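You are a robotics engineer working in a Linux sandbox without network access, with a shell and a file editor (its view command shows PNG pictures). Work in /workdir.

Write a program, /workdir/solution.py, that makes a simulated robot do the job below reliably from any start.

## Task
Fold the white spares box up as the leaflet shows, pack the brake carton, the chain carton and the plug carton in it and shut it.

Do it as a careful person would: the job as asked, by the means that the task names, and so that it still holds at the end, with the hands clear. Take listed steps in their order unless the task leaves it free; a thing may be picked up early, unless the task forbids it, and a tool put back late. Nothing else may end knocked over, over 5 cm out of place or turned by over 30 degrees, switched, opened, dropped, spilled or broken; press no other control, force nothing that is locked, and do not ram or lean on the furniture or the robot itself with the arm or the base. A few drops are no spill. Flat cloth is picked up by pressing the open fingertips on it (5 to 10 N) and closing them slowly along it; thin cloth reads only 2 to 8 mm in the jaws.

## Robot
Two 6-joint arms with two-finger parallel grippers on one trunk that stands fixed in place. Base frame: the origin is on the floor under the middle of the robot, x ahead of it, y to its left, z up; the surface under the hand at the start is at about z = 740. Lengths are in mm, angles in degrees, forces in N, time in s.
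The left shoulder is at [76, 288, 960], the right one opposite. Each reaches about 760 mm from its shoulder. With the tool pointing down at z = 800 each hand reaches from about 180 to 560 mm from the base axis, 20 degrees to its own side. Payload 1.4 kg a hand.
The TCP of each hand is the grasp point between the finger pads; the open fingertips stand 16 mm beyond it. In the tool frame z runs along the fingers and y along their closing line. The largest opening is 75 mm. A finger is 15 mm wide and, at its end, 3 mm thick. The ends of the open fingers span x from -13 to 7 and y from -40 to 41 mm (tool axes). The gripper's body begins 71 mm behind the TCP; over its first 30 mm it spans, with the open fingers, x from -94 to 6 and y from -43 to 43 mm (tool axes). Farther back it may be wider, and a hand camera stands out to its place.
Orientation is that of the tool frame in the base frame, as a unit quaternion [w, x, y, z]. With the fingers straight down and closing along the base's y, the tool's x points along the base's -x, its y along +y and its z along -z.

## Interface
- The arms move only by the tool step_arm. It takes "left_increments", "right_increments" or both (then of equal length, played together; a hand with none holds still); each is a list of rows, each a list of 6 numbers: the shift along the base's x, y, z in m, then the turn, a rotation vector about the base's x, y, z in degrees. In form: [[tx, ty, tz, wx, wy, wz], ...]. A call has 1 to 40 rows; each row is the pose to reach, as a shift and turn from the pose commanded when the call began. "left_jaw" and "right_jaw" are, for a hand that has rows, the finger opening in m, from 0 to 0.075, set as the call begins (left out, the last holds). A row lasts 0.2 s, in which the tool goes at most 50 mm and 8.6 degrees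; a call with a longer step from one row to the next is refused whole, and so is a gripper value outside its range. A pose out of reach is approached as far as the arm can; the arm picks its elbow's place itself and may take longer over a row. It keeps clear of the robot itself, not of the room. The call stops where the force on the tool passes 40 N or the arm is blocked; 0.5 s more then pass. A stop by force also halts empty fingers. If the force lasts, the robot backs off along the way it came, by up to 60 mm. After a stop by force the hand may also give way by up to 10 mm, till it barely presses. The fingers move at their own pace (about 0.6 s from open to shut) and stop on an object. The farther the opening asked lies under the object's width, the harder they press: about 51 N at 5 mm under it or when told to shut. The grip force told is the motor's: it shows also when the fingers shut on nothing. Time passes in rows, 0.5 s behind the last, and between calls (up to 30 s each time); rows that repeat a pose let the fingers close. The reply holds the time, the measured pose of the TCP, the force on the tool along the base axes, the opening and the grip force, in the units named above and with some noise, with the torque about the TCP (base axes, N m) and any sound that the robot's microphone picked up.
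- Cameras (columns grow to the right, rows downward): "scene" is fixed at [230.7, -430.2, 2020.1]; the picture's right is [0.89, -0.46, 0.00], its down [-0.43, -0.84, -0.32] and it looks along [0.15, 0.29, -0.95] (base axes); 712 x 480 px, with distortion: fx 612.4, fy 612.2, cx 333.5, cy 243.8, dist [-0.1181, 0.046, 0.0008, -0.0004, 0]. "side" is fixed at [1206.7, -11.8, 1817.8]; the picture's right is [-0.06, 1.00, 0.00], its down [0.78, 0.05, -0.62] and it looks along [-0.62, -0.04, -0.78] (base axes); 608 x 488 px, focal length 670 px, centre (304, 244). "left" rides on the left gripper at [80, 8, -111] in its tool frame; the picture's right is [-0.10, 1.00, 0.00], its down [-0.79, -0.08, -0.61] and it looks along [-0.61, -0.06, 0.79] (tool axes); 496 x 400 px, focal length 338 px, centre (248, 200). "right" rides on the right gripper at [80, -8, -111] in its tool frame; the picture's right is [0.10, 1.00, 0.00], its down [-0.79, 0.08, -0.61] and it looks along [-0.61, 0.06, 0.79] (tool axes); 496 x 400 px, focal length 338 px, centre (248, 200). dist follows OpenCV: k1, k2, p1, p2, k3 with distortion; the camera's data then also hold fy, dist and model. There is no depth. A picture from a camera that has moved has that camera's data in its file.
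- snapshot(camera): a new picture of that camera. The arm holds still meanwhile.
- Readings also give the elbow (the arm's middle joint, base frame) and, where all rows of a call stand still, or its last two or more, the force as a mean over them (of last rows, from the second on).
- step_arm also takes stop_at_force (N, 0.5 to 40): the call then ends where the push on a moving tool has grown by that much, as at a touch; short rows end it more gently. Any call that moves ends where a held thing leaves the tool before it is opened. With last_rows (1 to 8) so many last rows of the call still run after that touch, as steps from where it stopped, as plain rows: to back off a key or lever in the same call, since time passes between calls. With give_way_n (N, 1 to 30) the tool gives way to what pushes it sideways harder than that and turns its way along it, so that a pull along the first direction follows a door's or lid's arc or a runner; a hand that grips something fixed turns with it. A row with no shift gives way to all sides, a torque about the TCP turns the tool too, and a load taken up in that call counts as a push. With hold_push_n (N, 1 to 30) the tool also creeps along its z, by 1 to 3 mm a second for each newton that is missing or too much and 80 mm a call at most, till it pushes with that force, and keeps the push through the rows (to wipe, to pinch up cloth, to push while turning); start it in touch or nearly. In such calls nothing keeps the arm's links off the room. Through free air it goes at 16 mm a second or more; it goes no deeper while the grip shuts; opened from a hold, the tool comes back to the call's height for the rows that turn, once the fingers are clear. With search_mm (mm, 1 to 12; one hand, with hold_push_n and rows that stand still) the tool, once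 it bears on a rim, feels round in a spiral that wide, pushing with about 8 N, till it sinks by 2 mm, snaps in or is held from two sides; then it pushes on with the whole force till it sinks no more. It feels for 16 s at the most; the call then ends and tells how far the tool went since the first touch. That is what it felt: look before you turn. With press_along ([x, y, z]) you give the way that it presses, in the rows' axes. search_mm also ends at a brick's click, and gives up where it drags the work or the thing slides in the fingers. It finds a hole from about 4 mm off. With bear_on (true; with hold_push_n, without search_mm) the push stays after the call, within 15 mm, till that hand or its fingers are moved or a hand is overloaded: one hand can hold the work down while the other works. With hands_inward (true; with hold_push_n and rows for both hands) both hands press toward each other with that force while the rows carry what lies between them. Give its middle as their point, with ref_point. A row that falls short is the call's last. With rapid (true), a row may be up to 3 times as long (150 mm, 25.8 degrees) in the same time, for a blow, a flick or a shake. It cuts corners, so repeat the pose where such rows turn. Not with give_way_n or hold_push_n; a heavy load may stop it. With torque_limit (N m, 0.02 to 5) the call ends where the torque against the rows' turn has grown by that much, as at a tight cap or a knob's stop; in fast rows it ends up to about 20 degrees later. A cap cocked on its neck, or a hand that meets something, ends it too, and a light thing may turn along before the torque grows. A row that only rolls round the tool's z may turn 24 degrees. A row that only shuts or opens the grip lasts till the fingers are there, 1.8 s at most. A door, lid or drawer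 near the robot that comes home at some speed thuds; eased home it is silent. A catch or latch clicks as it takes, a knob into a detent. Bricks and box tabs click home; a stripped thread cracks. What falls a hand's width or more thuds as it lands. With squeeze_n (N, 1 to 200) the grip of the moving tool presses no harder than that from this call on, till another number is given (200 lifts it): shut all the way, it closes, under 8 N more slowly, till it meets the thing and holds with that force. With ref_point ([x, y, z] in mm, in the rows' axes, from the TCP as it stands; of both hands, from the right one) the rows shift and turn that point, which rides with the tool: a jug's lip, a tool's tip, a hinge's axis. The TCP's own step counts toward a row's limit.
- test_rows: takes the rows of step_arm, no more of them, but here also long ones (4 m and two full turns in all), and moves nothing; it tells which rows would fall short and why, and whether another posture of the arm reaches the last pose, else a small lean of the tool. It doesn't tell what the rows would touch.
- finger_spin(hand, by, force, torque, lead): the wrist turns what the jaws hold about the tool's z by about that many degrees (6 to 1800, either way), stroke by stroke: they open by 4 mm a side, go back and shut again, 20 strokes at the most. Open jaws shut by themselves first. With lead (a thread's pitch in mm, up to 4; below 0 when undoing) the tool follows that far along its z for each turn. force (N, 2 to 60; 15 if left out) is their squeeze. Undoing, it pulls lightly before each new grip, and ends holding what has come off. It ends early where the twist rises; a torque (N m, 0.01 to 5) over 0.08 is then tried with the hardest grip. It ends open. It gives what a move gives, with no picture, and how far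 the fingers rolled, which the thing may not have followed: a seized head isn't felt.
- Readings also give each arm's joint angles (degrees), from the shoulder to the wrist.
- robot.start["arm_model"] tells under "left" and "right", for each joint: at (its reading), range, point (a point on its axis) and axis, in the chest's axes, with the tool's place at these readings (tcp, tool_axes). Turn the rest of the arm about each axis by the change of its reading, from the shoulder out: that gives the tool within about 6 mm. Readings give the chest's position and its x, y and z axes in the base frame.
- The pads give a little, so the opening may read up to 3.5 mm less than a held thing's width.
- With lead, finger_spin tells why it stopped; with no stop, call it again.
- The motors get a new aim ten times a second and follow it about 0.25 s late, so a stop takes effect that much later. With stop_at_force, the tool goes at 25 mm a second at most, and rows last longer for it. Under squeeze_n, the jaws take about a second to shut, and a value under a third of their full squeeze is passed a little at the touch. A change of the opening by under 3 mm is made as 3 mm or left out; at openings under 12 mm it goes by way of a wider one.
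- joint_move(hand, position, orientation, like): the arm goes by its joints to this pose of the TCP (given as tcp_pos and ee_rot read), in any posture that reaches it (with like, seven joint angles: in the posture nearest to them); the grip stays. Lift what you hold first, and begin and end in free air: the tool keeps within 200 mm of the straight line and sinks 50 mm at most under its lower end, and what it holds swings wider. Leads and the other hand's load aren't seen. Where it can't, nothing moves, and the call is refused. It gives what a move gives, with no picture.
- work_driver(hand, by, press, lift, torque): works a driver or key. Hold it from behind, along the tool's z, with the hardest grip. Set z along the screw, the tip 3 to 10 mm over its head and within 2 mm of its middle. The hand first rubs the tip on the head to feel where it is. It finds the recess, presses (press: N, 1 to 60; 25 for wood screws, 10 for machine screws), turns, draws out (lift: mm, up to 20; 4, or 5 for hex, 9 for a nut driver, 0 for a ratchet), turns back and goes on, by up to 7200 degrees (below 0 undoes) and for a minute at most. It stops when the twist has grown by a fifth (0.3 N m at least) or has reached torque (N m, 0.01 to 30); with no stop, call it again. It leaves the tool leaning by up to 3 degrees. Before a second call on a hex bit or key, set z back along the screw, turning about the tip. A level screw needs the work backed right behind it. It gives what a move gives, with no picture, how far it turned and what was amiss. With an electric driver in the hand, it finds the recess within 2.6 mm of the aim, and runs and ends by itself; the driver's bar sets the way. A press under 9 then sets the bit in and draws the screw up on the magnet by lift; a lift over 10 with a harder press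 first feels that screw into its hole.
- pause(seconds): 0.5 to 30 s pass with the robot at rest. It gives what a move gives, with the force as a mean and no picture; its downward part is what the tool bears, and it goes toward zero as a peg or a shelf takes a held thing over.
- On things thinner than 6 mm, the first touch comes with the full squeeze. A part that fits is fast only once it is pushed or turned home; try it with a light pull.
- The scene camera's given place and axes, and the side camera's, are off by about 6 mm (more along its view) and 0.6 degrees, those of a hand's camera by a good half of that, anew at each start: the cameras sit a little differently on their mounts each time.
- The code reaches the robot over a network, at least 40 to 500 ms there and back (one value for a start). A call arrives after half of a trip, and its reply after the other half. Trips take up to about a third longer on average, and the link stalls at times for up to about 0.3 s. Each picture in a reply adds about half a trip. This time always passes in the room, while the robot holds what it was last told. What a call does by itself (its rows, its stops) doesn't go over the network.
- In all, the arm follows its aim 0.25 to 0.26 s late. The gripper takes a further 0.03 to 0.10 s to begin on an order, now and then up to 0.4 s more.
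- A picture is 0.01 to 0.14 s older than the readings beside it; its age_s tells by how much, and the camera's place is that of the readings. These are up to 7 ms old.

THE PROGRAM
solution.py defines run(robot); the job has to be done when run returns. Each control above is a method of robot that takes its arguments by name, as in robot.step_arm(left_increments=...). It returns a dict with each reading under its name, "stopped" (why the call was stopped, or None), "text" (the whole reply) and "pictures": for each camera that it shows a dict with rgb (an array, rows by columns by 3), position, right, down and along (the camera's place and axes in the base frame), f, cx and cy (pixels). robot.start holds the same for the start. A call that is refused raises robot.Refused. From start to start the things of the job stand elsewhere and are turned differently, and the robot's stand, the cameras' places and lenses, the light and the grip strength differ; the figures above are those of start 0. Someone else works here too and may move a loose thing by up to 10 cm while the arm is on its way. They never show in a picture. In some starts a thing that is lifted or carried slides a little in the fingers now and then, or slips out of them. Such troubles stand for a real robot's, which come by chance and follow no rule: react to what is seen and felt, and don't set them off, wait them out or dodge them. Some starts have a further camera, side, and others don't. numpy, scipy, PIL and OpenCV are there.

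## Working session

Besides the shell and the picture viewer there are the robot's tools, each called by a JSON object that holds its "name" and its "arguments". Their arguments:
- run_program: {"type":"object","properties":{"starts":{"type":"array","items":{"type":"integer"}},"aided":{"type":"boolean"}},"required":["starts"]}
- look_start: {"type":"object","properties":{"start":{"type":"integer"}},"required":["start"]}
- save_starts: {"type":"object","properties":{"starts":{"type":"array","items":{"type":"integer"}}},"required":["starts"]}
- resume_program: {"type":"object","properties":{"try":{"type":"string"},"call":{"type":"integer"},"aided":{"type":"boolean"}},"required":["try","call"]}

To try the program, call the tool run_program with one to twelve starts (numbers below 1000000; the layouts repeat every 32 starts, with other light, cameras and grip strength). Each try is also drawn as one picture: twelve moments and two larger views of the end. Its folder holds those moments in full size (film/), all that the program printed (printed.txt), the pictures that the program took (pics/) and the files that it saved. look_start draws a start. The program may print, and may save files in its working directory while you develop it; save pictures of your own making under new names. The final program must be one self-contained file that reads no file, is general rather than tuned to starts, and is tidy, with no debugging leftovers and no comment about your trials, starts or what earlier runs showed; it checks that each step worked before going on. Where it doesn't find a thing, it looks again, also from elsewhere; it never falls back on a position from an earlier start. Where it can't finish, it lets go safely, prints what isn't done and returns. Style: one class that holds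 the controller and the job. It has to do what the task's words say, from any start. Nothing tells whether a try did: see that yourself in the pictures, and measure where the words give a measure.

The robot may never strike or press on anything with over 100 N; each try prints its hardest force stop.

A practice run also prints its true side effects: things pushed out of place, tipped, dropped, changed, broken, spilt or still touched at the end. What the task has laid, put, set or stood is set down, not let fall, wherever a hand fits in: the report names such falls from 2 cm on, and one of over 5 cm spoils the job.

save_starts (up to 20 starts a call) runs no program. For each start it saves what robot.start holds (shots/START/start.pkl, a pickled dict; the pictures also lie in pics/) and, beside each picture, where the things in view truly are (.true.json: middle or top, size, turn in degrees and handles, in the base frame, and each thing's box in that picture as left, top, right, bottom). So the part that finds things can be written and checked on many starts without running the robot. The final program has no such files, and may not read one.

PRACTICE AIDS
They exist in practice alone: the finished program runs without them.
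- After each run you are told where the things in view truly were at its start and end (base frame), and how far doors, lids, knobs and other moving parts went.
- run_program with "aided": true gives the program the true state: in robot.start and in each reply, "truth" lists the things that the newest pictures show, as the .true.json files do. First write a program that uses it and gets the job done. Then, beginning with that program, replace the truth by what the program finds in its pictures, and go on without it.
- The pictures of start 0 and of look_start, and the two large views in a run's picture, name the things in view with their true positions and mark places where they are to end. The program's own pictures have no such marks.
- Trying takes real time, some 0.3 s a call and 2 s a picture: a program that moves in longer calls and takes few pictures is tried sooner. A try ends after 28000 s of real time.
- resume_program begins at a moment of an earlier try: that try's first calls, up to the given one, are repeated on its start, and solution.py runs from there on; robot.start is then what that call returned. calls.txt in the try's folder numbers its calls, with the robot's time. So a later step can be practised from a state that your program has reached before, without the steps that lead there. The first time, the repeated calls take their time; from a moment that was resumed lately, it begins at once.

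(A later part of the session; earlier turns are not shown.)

{"name": "run_program", "arguments": {"starts": [4], "aided": true}}

```text
start 4: the program ran to its end; ended at 173 s after 107 calls; force stops 0; side effects: none; picture: runs/028_start4/film.png
truly, at the start (base frame, mm): white spares box middle [410.0, 186.0, 741.0], turned -98.0 degrees; brake carton middle [234.0, -101.0, 762.0], turned -72.0 degrees; white spares box inside top [412.0, 186.0, 743.0], turned -98.0 degrees; chain carton middle [316.0, -80.0, 761.0], turned -82.0 degrees; plug carton middle [399.0, -60.0, 763.0], turned -73.0 degrees; spares board middle [311.0, -82.0, 746.0], turned -76.0 degrees; white spares box front wall middle [310.0, 201.0, 741.0], turned to -0.0 degrees (shut 90.0, open 0.0); white spares box right front ear middle [291.0, 82.0, 741.0], turned to -0.0 degrees (shut 90.0, open 0.0); white spares box wall top middle [283.0, 205.0, 741.0], turned to -0.0 degrees (shut 90.0, open 0.0); white spares box inner wall middle [257.0, 208.0, 741.0], turned to -0.0 degrees (shut 90.0, open 0.0); white spares box right side middle [393.0, 67.0, 741.0], turned to 0.0 degrees (shut 90.0, open 0.0); white spares box left front ear middle [326.0, 320.0, 741.0], turned to -0.0 degrees (shut 90.0, open 0.0); white spares box left side middle [427.0, 305.0, 741.0], turned to 0.0 degrees (shut 90.0, open 0.0); white spares box back wall middle [510.0, 171.0, 741.0], turned to -0.0 degrees (shut 90.0, open 0.0); white spares box right back ear middle [492.0, 52.0, 741.0], turned to 0.0 degrees (shut 90.0, open 0.0); white spares box left back ear middle [527.0, 291.0, 741.0], turned to 0.0 degrees (shut 90.0, open 0.0)
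truly, at the end (base frame, mm): white spares box middle [359.0, 239.0, 741.0], turned -65.0 degrees; brake carton middle [233.0, -102.0, 762.0], turned -72.0 degrees; white spares box inside top [360.0, 240.0, 743.0], turned -65.0 degrees; chain carton middle [316.0, -81.0, 761.0], turned -82.0 degrees; plug carton middle [399.0, -61.0, 763.0], turned -73.0 degrees; white spares box right side middle [409.0, 131.0, 750.0], turned to 19.6 degrees (shut 90.0, open 0.0); white spares box right front ear middle [317.0, 88.0, 750.0], turned to 0.3 degrees (shut 90.0, open 0.0); white spares box right back ear middle [500.0, 174.0, 750.0], turned to 0.2 degrees (shut 90.0, open 0.0); white spares box front wall middle [267.0, 196.0, 742.0], turned to 0.1 degrees (shut 90.0, open 0.0); white spares box back wall middle [450.0, 282.0, 741.0], turned to 0.0 degrees (shut 90.0, open 0.0); white spares box wall top middle [243.0, 185.0, 742.0], turned to 0.0 degrees (shut 90.0, open 0.0); white spares box inner wall middle [218.0, 173.0, 742.0], turned to 0.0 degrees (shut 90.0, open 0.0); spares board middle [311.0, -83.0, 746.0], turned -76.0 degrees; white spares box right lid wing middle [586.0, 225.0, 742.0], turned to 0.2 degrees (shut 90.0, open 0.0); white spares box left side middle [315.0, 331.0, 765.0], turned to 78.9 degrees (shut 90.0, open 0.0); white spares box left front ear middle [223.0, 288.0, 765.0], turned to -1.0 degrees (shut 90.0, open 0.0)
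truly, parts that move: white spares box front wall turns from 90 (shut) to 0 (open) degrees: -0 at the start, -0 to 0.2 on the way, 0.1 at the end; white spares box right front ear turns from 90 (shut) to 0 (open) degrees: -0 at the start, -0 to 0.3 on the way, 0.3 at the end; white spares box wall top turns from 90 (shut) to 0 (open) degrees: -0 at the start, -0 to -0 on the way, 0 at the end; white spares box inner wall turns from 90 (shut) to 0 (open) degrees: -0 at the start, -0 to -0 on the way, 0 at the end; white spares box right side turns from 90 (shut) to 0 (open) degrees: 0 at the start, 0 to 51.9 on the way, 19.6 at the end; white spares box left front ear turns from 90 (shut) to 0 (open) degrees: -0 at the start, -3.8 to -0 on the way, -1 at the end; white spares box left side turns from 90 (shut) to 0 (open) degrees: 0 at the start, 0 to 137.2 on the way, 78.9 at the end; white spares box back wall turns from 90 (shut) to 0 (open) degrees: -0 at the start, -0 to 0.2 on the way, 0 at the end
#34] squeeze: l tip[-118.6   -0.6   -1. ] F[-2  3 22] w45 ls=16 box(409, 180, -98, 0)
[56 #36] roll 36: l tip[-113.1   -1.4   15.6] F[ 4  0 23] w42 ls=62 box(408, 181, -99, 0)
   #39 look l 93/0.85 moved[-0.6 -2.6 -0.2] ls=31±3(32)
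[66 #44] pinched: l tip[-107.    -0.9   18.8] F[-3  6  0] w2 ls=58 box(408, 178, -98, 0)
[71 #46] carried 6/6 [360. 215. -62.]: l tip[-95.2   1.8  20.6] F[1 3 1] w2 ls=79 box(363, 201, -63, 0)
   #50 look l 88/0.79 moved[  7.1 -12.8  -0.1] 
[82 #55] pinched: l tip[-95.8   0.4  22. ] F[1 4 4] w2 ls=69 box(374, 186, -62, 0)
[91 #58] over -18 47: l tip[-83.3  -1.3  18. ] F[1 0 7] w2 lfe=-4 ls=137 lbe=-4 box(367, 199, -62, 0)
   #63 look l 88/0.78 moved[-2.   6.9  0.2] ls=78±3(80)
   #65 look l 78/0.99 moved[-0.6 -1.8 -0.1] 
   #69 stopped in row 3 (left hand): touch
[112 #72] squeeze: l tip[120.5  -0.1   0.1] F[-1  0 14] w47 lfe=-1 ls=80 lbe=-1 box(365, 201, -62, 0)
[118 #74] roll 36: l tip[121.4   0.3   3.8] F[-8 -1 21] w10 rs=7 box(376, 186, -64, 0)
   #77 look l 106/0.88 moved[ 6.5 -6.2 -2.2] 
   #79 look l 89/0.99 moved[ 0.1 -0.2 -0. ] 
   #84 stopped in row 3 (left hand): touch
[135 #87] squeeze: l tip[120.8  -0.6   0.5] F[-1 -1 14] w45  box(371, 195, -64, 0)
[141 #89] roll 36: l tip[116.9  -1.3  15.5] F[-10  -1  24] w44 rs=52 box(372, 191, -63, 0)
   #92 look l 93/0.97 moved[-0.1  0.1  0.7] rs=25±3(24)
[158 #99] pinched: l tip[102.4   2.2  26.9] F[3 0 1] w4 rs=36 box(360, 222, -65, 0)
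   #100 stopped in row 13 (left hand): the held thing left the tool; the commanded pose is now the measured one
[166 #102] over -32 47: l tip[81.   0.  17.1] F[2 0 3] w0 rs=20 box(358, 239, -65, 0)
   #107 look l FAILED
Traceback (most recent call last):
  File "solution.py", line 904, in run
    try: job(s)
         ~~~^^^
  File "solution.py", line 913, in job
    s.fold_sides(); s.log('done')
    ~~~~~~~~~~~~^^
  File "solution.py", line 844, in fold_sides
    self.bend_wall('left', name)
    ~~~~~~~~~~~~~~^^^^^^^^^^^^^^
  File "solution.py", line 752, in bend_wall
    self.release_wall(hand, name, pose, -10 if held else start, 75 if held else self.angles[name])
    ~~~~~~~~~~~~~~~~~^^^^^^^^^^^^^^^^^^^^^^^^^^^^^^^^^^^^^^^^^^^^^^^^^^^^^^^^^^^^^^^^^^^^^^^^^^^^^
  File "solution.py", line 737, in release_wall
    self.check(hand, ({}, {name: angle - 25}))
    ~~~~~~~~~~^^^^^^^^^^^^^^^^^^^^^^^^^^^^^^^^
  File "solution.py", line 644, in check
    raise Unfinished('the box is lost from sight')
<run_path>.Unfinished: the box is lost from sight
```

```bash
cd /workdir && ls dev && wc -l dev/*.py && cat mk.sh
```

```text
a_geo.py
b_pic.py
base.py
c_arm.py
d_core.py
e1.py
e2.py
e3.py
e4.py
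e5.py
e_job1.py
geo.py
x0.py
x1.py
z_dev.py
  165 dev/a_geo.py
  187 dev/b_pic.py
   81 dev/base.py
   57 dev/c_arm.py
  190 dev/d_core.py
   29 dev/e1.py
   18 dev/e2.py
   24 dev/e3.py
   14 dev/e4.py
   15 dev/e5.py
  246 dev/e_job1.py
  354 dev/geo.py
    1 dev/x0.py
    7 dev/x1.py
   61 dev/z_dev.py
 1449 total
#!/bin/bash
# ./mk.sh xN.py [RUN CALL] -> solution.py (dev build, optionally with the state after that call)
cd /workdir/dev; cat a_geo.py b_pic.py c_arm.py d_core.py e_job*.py z_dev.py $1 > ../solution.py
if [ -n "$2" ]; then python3 - "$2" "$3" >> ../solution.py <<'P'
import sys,glob,pickle,base64
d=sorted(glob.glob('/workdir/runs/'+sys.argv[1]+'*'))[-1]
print('RESUME=%r'%base64.b64encode(pickle.load(open(d+'/states.pkl','rb'))[int(sys.argv[2])]))
P
fi
python3 -m py_compile ../solution.py
```

```bash
cd /workdir && cat dev/a_geo.py dev/b_pic.py dev/c_arm.py
```

```text
from types import SimpleNamespace

import cv2
import numpy as np
from scipy import ndimage
from scipy.spatial import cKDTree
from scipy.spatial.transform import Rotation

TABLE = 740.0
CARD = 3.0
EX, EY, EZ = np.eye(3)


# ---------------------------------------------------------------- geometry

def vec(*values):
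    return np.array(values, float)


def unit(v):
    return v / np.linalg.norm(v, axis=-1, keepdims=True)


def turn(axis, degrees):
    x, y, z = unit(np.asarray(axis, float))
    cross, angle = np.array([[0, -z, y], [z, 0, -x], [-y, x, 0]]), np.radians(degrees)
    return np.eye(3) + np.sin(angle) * cross + (1 - np.cos(angle)) * cross @ cross


def rotvec(matrix):
    return Rotation.from_matrix(matrix).as_rotvec(degrees=True)


def matrix(degrees):
    return Rotation.from_rotvec(np.array(degrees, float), degrees=True).as_matrix()


def from_quaternion(q):
    return Rotation.from_quat([*q[1:], q[0]]).as_matrix()


def polar(degrees):
    return vec(np.cos(np.radians(degrees)), np.sin(np.radians(degrees)), 0)


def bearing(v):
    return np.degrees(np.arctan2(v[1], v[0]))


def wrap(degrees):
    return (degrees + 180) % 360 - 180


def tool(heading=0.0, pitch=0.0, roll=0.0):
    """Tool axes. The hand's front faces the heading; the fingers point down, by pitch to the front, by roll to its left."""
    return turn(EZ, heading) @ turn(EY, -pitch) @ turn(EX, roll) @ np.diag([-1.0, 1.0, -1.0])


# ---------------------------------------------------------------- the blank
# Box frame: origin under the middle of the floor, x to the right, y to the lid, z up.

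def mirrored(points):
    return [(-x, y) for x, y in points]


def symmetric(points):
    return points + mirrored(points)[::-1]


def blank_panels():
    """name: (parent, a point of the crease, direction from the crease into the panel, convex outline)."""
    panels = {
        'floor': (None, (0, 0), (0, 1), symmetric([(96.5, -76.5), (96.5, 76.5)])),
        'front': ('floor', (0, -76.5), (0, -1), symmetric([(96.5, -124.5), (96.5, -76.5)])),
        'top': ('front', (0, -124.5), (0, -1), symmetric([(93.5, -130.8), (93.5, -124.5)])),
        'inner': ('top', (0, -130.8), (0, -1), symmetric([(91, -178), (93.5, -130.8)])),
        'back': ('floor', (0, 76.5), (0, 1), symmetric([(96.5, 76.5), (96.5, 124.8)])),
        'lid': ('back', (0, 124.8), (0, 1), symmetric([(92.7, 124.8), (92.7, 268)])),
        'flap': ('lid', (0, 268), (0, 1), symmetric([(86, 268), (76, 308)])),
    }
    for side, sign in (('left', -1), ('right', 1)):
        flip = mirrored if sign < 0 else list
        panels[side + ' side'] = ('floor', (sign * 96.5, 0), (sign, 0),
                                  flip([(96.5, -73.5), (144.5, -73.5), (144.5, 73.5), (96.5, 73.5)]))
        panels[side + ' front ear'] = (side + ' side', (0, -73.5), (0, -1),
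                                       flip([(100, -73.5), (100, -133.5), (133, -133.5), (143, -113), (143, -73.5)]))
        panels[side + ' back ear'] = (side + ' side', (0, 73.5), (0, 1),
                                      flip([(100, 73.5), (143, 73.5), (143, 109), (133, 128.5), (100, 128.5)]))
        panels[side + ' wing'] = ('lid', (sign * 92.7, 0), (sign, 0),
                                  flip([(92.7, 130.5), (100, 132.5), (109, 139), (116, 147), (125, 161), (132.5, 176),
                                        (132.5, 245), (92.7, 261)]))
    return panels


PANELS = blank_panels()
CREASES = [name for name in PANELS if name != 'floor']


def anticlockwise(points):
    points = np.array(points, float)
    return points if cv2.contourArea(points.astype(np.float32), True) > 0 else points[::-1]


OUTLINES = {name: anticlockwise(panel[3]) for name, panel in PANELS.items()}


def within(outline, xy, margin=0.0):
    """Which of the flat points lie within a convex anticlockwise outline."""
    along = unit(np.roll(outline, -1, 0) - outline)
    outward = np.stack([along[:, 1], -along[:, 0]], 1)
    return (xy @ outward.T - (outline * outward).sum(1) < margin).all(-1)


def rim_samples(step=5.0):
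    """Points on the rims of all panels: panel, flat place, outward direction, whether the rim is a cut."""
    rims = [(name, outline, 1) for name, outline in OUTLINES.items()]
    for sign in (-1, 1):
        slot = [(sign * 35, -72.7), (sign * 71.5, -72.7), (sign * 71.5, -68.3), (sign * 35, -68.3)]
        rims.append(('floor', anticlockwise(slot), -1))
    rows = []
    for name, outline, facing in rims:
        for a, b in zip(outline, np.roll(outline, -1, 0)):
            count = max(1, round(np.linalg.norm(b - a) / step))
            along = unit(b - a)
            outward = facing * vec(along[1], -along[0])
            for share in (np.arange(count) + 0.5) / count:
                point = a + share * (b - a)
                cut = facing < 0 or not any(within(o, point + outward) for o in OUTLINES.values())
                gap = cut and facing > 0 and any(within(o, point + 5 * outward) for o in OUTLINES.values())
                if name == 'inner' and outward[1] < -0.9 and 36 < abs(point[0]) < 70:
                    point = point + CARD * outward
                rows.append((list(PANELS).index(name), *point, *outward, cut, gap))
    rows = np.array(rows, float)
    flat = np.zeros((len(rows), 1))
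    return rows[:, 0].astype(int), np.hstack([rows[:, 1:3], flat]), np.hstack([rows[:, 3:5], flat]), rows[:, 5] > 0, rows[:, 6] > 0


RIM_PANEL, RIM_POINT, RIM_OUT, RIM_CUT, RIM_GAP = rim_samples()


def panel_frames(angles):
    """For each panel the rotation and shift that take its flat mid-plane into the box frame."""
    frames = {}
    for name, (parent, point, inward, _) in PANELS.items():
        if parent is None:
            frames[name] = np.eye(3), vec(0, 0, CARD / 2)
            continue
        rot, shift = frames[parent]
        fold, point = turn(np.cross(vec(*inward, 0), EZ), angles[name]), vec(*point, 0)
        frames[name] = rot @ fold, shift + rot @ (point - fold @ point)
    return frames


def card_depth(frames, eye, rays):
    """Per panel, at how many ray lengths from the eye each ray meets it (infinite where it does not)."""
    depths = []
    for name, (rot, shift) in frames.items():
        origin, along = (eye - shift) @ rot, rays @ rot
        origin[2] -= np.sign(origin[2]) * CARD / 2
        reach = -origin[2] / np.where(np.abs(along[:, 2]) < 1e-9, 1e-9, along[:, 2])
        hit = within(OUTLINES[name], origin[:2] + reach[:, None] * along[:, :2], 0.3) & (reach > 0)
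        depths.append(np.where(hit, reach, np.inf))
    return np.array(depths)


# ---------------------------------------------------------------- pictures

def view_of(picture):
    axes = np.array([picture['right'], picture['down'], picture['along']], float).T
    rgb = np.asarray(picture['rgb'], np.float32)
    dist = picture.get('dist')
    return SimpleNamespace(rgb=rgb, eye=vec(*picture['position']), axes=Rotation.from_matrix(axes).as_matrix(),
                           focal=vec(picture['f'], picture.get('fy', picture['f'])), centre=vec(picture['cx'], picture['cy']),
                           dist=np.zeros(5) if dist is None else vec(*dist), blind=np.zeros(rgb.shape[:2], np.uint8))


def project(view, points):
    local = (points - view.eye) @ view.axes
    depth = np.maximum(local[..., 2], 1.0)
    x, y = local[..., 0] / depth, local[..., 1] / depth
    k1, k2, p1, p2, k3 = view.dist
    r2 = np.minimum(x * x + y * y, 1.5)
    gain = 1 + r2 * (k1 + r2 * (k2 + r2 * k3))
    x, y = x * gain + 2 * p1 * x * y + p2 * (r2 + 2 * x * x), y * gain + p1 * (r2 + 2 * y * y) + 2 * p2 * x * y
    return np.stack([x, y], -1) * view.focal + view.centre


def sees(view, pixels, border=4):
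    height, width = view.blind.shape
    u, v = np.round(pixels).astype(int).T
    inside = (u >= border) & (u < width - border) & (v >= border) & (v < height - border)
    return inside & (view.blind[np.clip(v, 0, height - 1), np.clip(u, 0, width - 1)] == 0)


def hide(view, points, margin):
    """Leave out the part of the picture that a convex body covers."""
    hull = cv2.convexHull(np.round(np.clip(project(view, points), -3000, 3000)).astype(np.int32))
    cv2.fillPoly(view.blind, [hull], 1)
    cv2.polylines(view.blind, [hull], True, 1, 2 * margin)


def balanced(view):
    """The picture scaled so that the white card is about 1 in each colour."""
    smooth = cv2.GaussianBlur(view.rgb, (0, 0), 1.5).reshape(-1, 3)
    blue = smooth[:, 2]
    return view.rgb / np.median(smooth[blue >= 0.9 * np.percentile(blue, 98)], 0)


def sample(image, pixels):
    return ndimage.map_coordinates(image, pixels.T[::-1], order=1, mode='nearest')


def card_edges(view):
    """Pixels where white card borders on brown (the table or a cut edge), and the directions out of the card."""
    colour = cv2.GaussianBlur(balanced(view), (0, 0), 0.8)
    level = np.sqrt(colour[..., 2])
    gx, gy = (cv2.Sobel(level, cv2.CV_32F, *order, scale=1 / 8) for order in ((1, 0), (0, 1)))
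    strength = np.hypot(gx, gy)
    v, u = np.nonzero((strength > 0.018) & (view.blind == 0))
    place, here = np.stack([u, v], 1).astype(float), strength[v, u]
    out = -np.stack([gx[v, u], gy[v, u]], 1) / here[:, None]
    before, after = sample(strength, place - out), sample(strength, place + out)
    brown = (colour[..., 0] - colour[..., 2]) / (colour[..., 0] + colour[..., 2] + 0.04)
    inner = sample(brown, place - 3.5 * out)
    outer = np.maximum(sample(brown, place + 1.5 * out), sample(brown, place + 3 * out))
    keep = (here >= before) & (here > after) & (inner < 0.16) & (outer > inner + 0.06)
    keep &= sample(colour[..., 2], place - 3 * out) > 0.3
    shift = 0.5 * (before - after) / np.minimum(before - 2 * here + after, -1e-6)
    return (place + np.clip(shift, -0.5, 0.5)[:, None] * out)[keep], out[keep].astype(float)


def rims(view, blank, chosen=slice(None), face=None):
    """Rim points on the faces turned to the camera (box frame), their outward and face directions, and which faces these are."""
    rots, shifts = (np.array(part)[RIM_PANEL[chosen]] for part in zip(*panel_frames(blank.angles).values()))
    points = np.einsum('nij,nj->ni', rots, RIM_POINT[chosen]) + shifts
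    if face is None:
        face = np.sign((((view.eye - blank.origin) @ blank.rot - points) * rots[:, :, 2]).sum(1))
    normal = face[:, None] * rots[:, :, 2]
    return points + CARD / 2 * normal, np.einsum('nij,nj->ni', rots, RIM_OUT[chosen]), normal, face


def blank_pixels(view, blank, points):
    return project(view, blank.origin + points @ blank.rot.T)


def visible_rims(view, blank):
    """The rim points that should show as edges, their faces, their pixels and their outward directions in the picture."""
    points, out, normal, face = rims(view, blank)
    frames, eye = panel_frames(blank.angles), (view.eye - blank.origin) @ blank.rot
    pixels, rays = blank_pixels(view, blank, points), points - eye
    chosen = np.flatnonzero(sees(view, pixels) & (-(unit(rays) * normal).sum(1) > 0.08) & ~(RIM_GAP & ((rays * out).sum(1) < 0)))
    nearest = card_depth(frames, eye, rays[chosen]).min(0)
    beyond = card_depth(frames, eye, (rays + 2 * out - CARD * normal)[chosen]).min(0)
    clear = nearest > 1 - 2.5 / np.linalg.norm(rays[chosen], axis=1)
    chosen = chosen[clear & (RIM_CUT[chosen] | np.isinf(beyond))]
    points, out, pixels = points[chosen], out[chosen], pixels[chosen]
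    along = blank_pixels(view, blank, points + np.cross(normal[chosen], out)) - pixels
    across = unit(np.stack([along[:, 1], -along[:, 0]], 1) + 1e-9)
    across *= np.sign((across * (blank_pixels(view, blank, points + out) - pixels)).sum(1))[:, None]
    return chosen, face[chosen], pixels, across


def fit_blank(view, blank, pivot, spread, loose, guesses=({},)):
    """Fit the blank's rims to the edges in a view; None where too little of it shows.

    spread is the doubt of its pose (three turns about the pivot, three shifts), loose that of single creases;
    a guess names creases that start from another angle."""
    edges, normals = card_edges(view)
    spread = vec(*spread, *loose.values())

    def changed(change):
        tilt = matrix(change[:3])
        angles = {**blank.angles, **{name: blank.angles[name] + c for name, c in zip(loose, change[6:])}}
        return SimpleNamespace(rot=tilt @ blank.rot, origin=pivot + tilt @ (blank.origin - pivot) + change[3:6], angles=angles)

    def refine(change, widest):
        for scale in [scale for scale in (40, 28, 20, 14, 10, 7, 5, 3.5, 2.5, 1.8, 1.3, 1.3) if scale <= widest]:
            chosen, face, pixels, across = visible_rims(view, changed(change))
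            if len(chosen) < 12:
                return None
            weight = 2.0 * max(scale, 2.0)
            distance, index = cKDTree(np.hstack([edges, weight * normals])).query(np.hstack([pixels, weight * across]))
            miss = ((edges[index] - pixels) * across).sum(1)
            trust = np.clip(1 - (distance / (2.5 * scale)) ** 2, 0, None) ** 2 / (2 * scale) ** 2
            nudged = [changed(c) for c in change + 0.01 * np.eye(len(change))]
            slopes = np.stack([((blank_pixels(view, b, rims(view, b, chosen, face)[0]) - pixels) * across).sum(1) / 0.01
                               for b in nudged], 1)
            covariance = np.linalg.inv(slopes.T @ (slopes * trust[:, None]) + np.diag(spread ** -2))
            change = change + covariance @ (slopes.T @ (trust * miss) - change / spread ** 2)
        hit = distance < 2.5
        support = {name: int(hit[RIM_PANEL[chosen] == i].sum()) for i, name in enumerate(PANELS)}
        return SimpleNamespace(blank=changed(change), covariance=covariance, found=hit.sum(), share=hit.mean(), support=support,
                               score=hit.sum() - 0.4 * (~hit).sum())

    if len(edges) < 20:
        return None
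    best = None
    for widest in (10, 20, 40):
        for guess in guesses:
            fit = refine(vec(*np.zeros(6), *(guess.get(name, blank.angles[name]) - blank.angles[name] for name in loose)), widest)
            if fit and (best is None or fit.score > best.score):
                best = fit
        if best and best.share > 0.8:
            break
    return best


def finger_body(width, sign):
    """Corners of one finger in tool axes."""
    half = width / 2
    corners = [(6, half, 16), (-6, half, 16), (6, half + 3, 16), (-6, half + 3, 16), (6, half + 12, -15),
               (6, half, -70), (6, half + 30, -62), (-88, half, -62), (-88, half + 30, -62)]
    return np.array(corners) * vec(1, sign, 1)


PALM = np.array([(x, y, z) for x in (9, -94) for y in (-80, 80) for z in (-66, -85)], float)


def fingertip_pixel(view, expected):
    """The end of the dark finger that reaches up into the picture near the expected pixel, or None."""
    u, v = np.round(expected).astype(int)
    window = cv2.GaussianBlur(view.rgb[v - 35:v + 45, u - 45:u + 45].max(2), (0, 0), 0.7)
    finger, ground = np.percentile(window[-12:], 10), np.percentile(window[:20], 30)
    if ground < 1.6 * finger:
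        return None
    _, labels = cv2.connectedComponents((window < finger + 0.35 * (ground - finger)).astype(np.uint8))
    counts = np.bincount(labels[-1], minlength=2)
    counts[0] = 0
    rows, columns = np.nonzero(labels == counts.argmax())
    end = rows <= rows.min() + 2
    if not counts.any() or rows.min() < 5 or np.ptp(columns[end]) > 12 or (rows <= rows.min() + 12).sum() > 260:
        return None
    return vec(u - 45 + columns[end].mean(), v - 35 + rows.min() - 0.5)


def mount_offset(view, position, rot, width):
    """How far the hand's camera sits from its given place (tool axes), judged by the open fingertips; None if unseen."""
    tips = position + np.array([(6, sign * (width / 2 + 1.9), 16) for sign in (-1, 1)]) @ rot.T
    seen = [fingertip_pixel(view, pixel) for pixel in project(view, tips)]
    if any(pixel is None for pixel in seen):
        return None
    offset = np.zeros(3)
    for _ in range(4):
        now = project(view, tips - rot @ offset)
        slopes = np.stack([(project(view, tips - rot @ (offset + step)) - now).ravel() for step in np.eye(3)], 1)
        offset += np.linalg.lstsq(slopes, (seen - now).ravel(), rcond=None)[0]
    return offset if np.abs(seen - now).max() < 2 and np.linalg.norm(offset) < 20 else None


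WRIST = np.array([(x, y, z) for x in (105, -94) for y in (-55, 55) for z in (-85, -260)], float)


# ---------------------------------------------------------------- the arms

JOINTS = [0, 1, 3, 4, 5, 6]
# What sets a hand off its readings: six joint offsets (degrees), the give of five joints (degrees per N m), a shift (mm).
ERROR_SPREAD = vec(0.5, 0.5, 0.5, 4, 4, 4, 0.3, 0.3, 1, 1, 1, 8, 8, 8)


def arm_of(start, hand):
    model = start['arm_model'][hand]
    chest, axes = vec(*start['chest position']), np.array(start['chest axes'], float)
    return SimpleNamespace(home=vec(*model['at'])[JOINTS], limits=np.array(model['range'], float)[JOINTS],
                           points=chest + np.array(model['point'])[JOINTS] @ axes, axes=unit(np.array(model['axis'])[JOINTS] @ axes),
                           tcp=chest + vec(*model['tcp']) @ axes,
                           rot=Rotation.from_matrix((np.array(model['tool_axes']) @ axes).T).as_matrix())


def forward(arm, joints):
    """The tool's place and axes, and the points and axes of the joints."""
    rot, shift, points, axes = np.eye(3), np.zeros(3), [], []
    for point, axis, angle in zip(arm.points, arm.axes, joints - arm.home):
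        points.append(rot @ point + shift)
        axes.append(rot @ axis)
        rot = rot @ turn(axis, angle)
        shift = points[-1] - rot @ point
    return rot @ arm.tcp + shift, rot @ arm.rot, np.array(points), np.array(axes)


def inverse(arm, pose, margin=0.0):
    """Joint angles for a pose, and by how many millimetres they miss it."""
    heading = bearing(pose[0] - arm.points[0])
    joints = vec(-heading, 50, 70, 40, 90, np.clip(wrap(bearing(-pose[1][:, 0]) - heading), -110, 110))
    for _ in range(40):
        place, rot, points, axes = forward(arm, joints)
        miss = np.r_[pose[0] - place, 3.5 * rotvec(pose[1] @ rot.T)]
        if np.linalg.norm(miss) < 0.1:
            break
        slopes = np.r_[np.radians(np.cross(axes, place - points)).T, 3.5 * axes.T]
        step = slopes.T @ np.linalg.solve(slopes @ slopes.T + 0.008 * np.eye(6), miss)
        joints = np.clip(joints + step * min(1, 20 / np.abs(step).max()), arm.limits[:, 0] + margin, arm.limits[:, 1] - margin)
    return joints, np.linalg.norm(miss)


def hand_error(arm, joints, errors):
    """The shift and the rotation that take the read pose of a hand to its true pose."""
    def bent(angles):
        place, rot, points, axes = forward(arm, angles)
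        masses = [(0.6, points[1:3].mean(0), 1), (0.8, points[2:4].mean(0), 2), (0.45, points[3], 2), (0.4, points[4], 3),
                  (0.4, points[5], 4), (0.7, (points[5] + place) / 2, 5)]
        load = vec(*(sum(mass * (centre - points[i]) for mass, centre, link in masses if link >= i) @ np.cross(axes[i], EZ)
                     for i in range(1, 6))) * 0.00981
        true_place, true_rot, _, _ = forward(arm, angles + errors[:6] + np.r_[0, errors[6:11] * load])
        return true_place - place, true_rot @ rot.T

    shift, rot = bent(joints)
    return shift - bent(arm.home)[0] + errors[11:], rot
```

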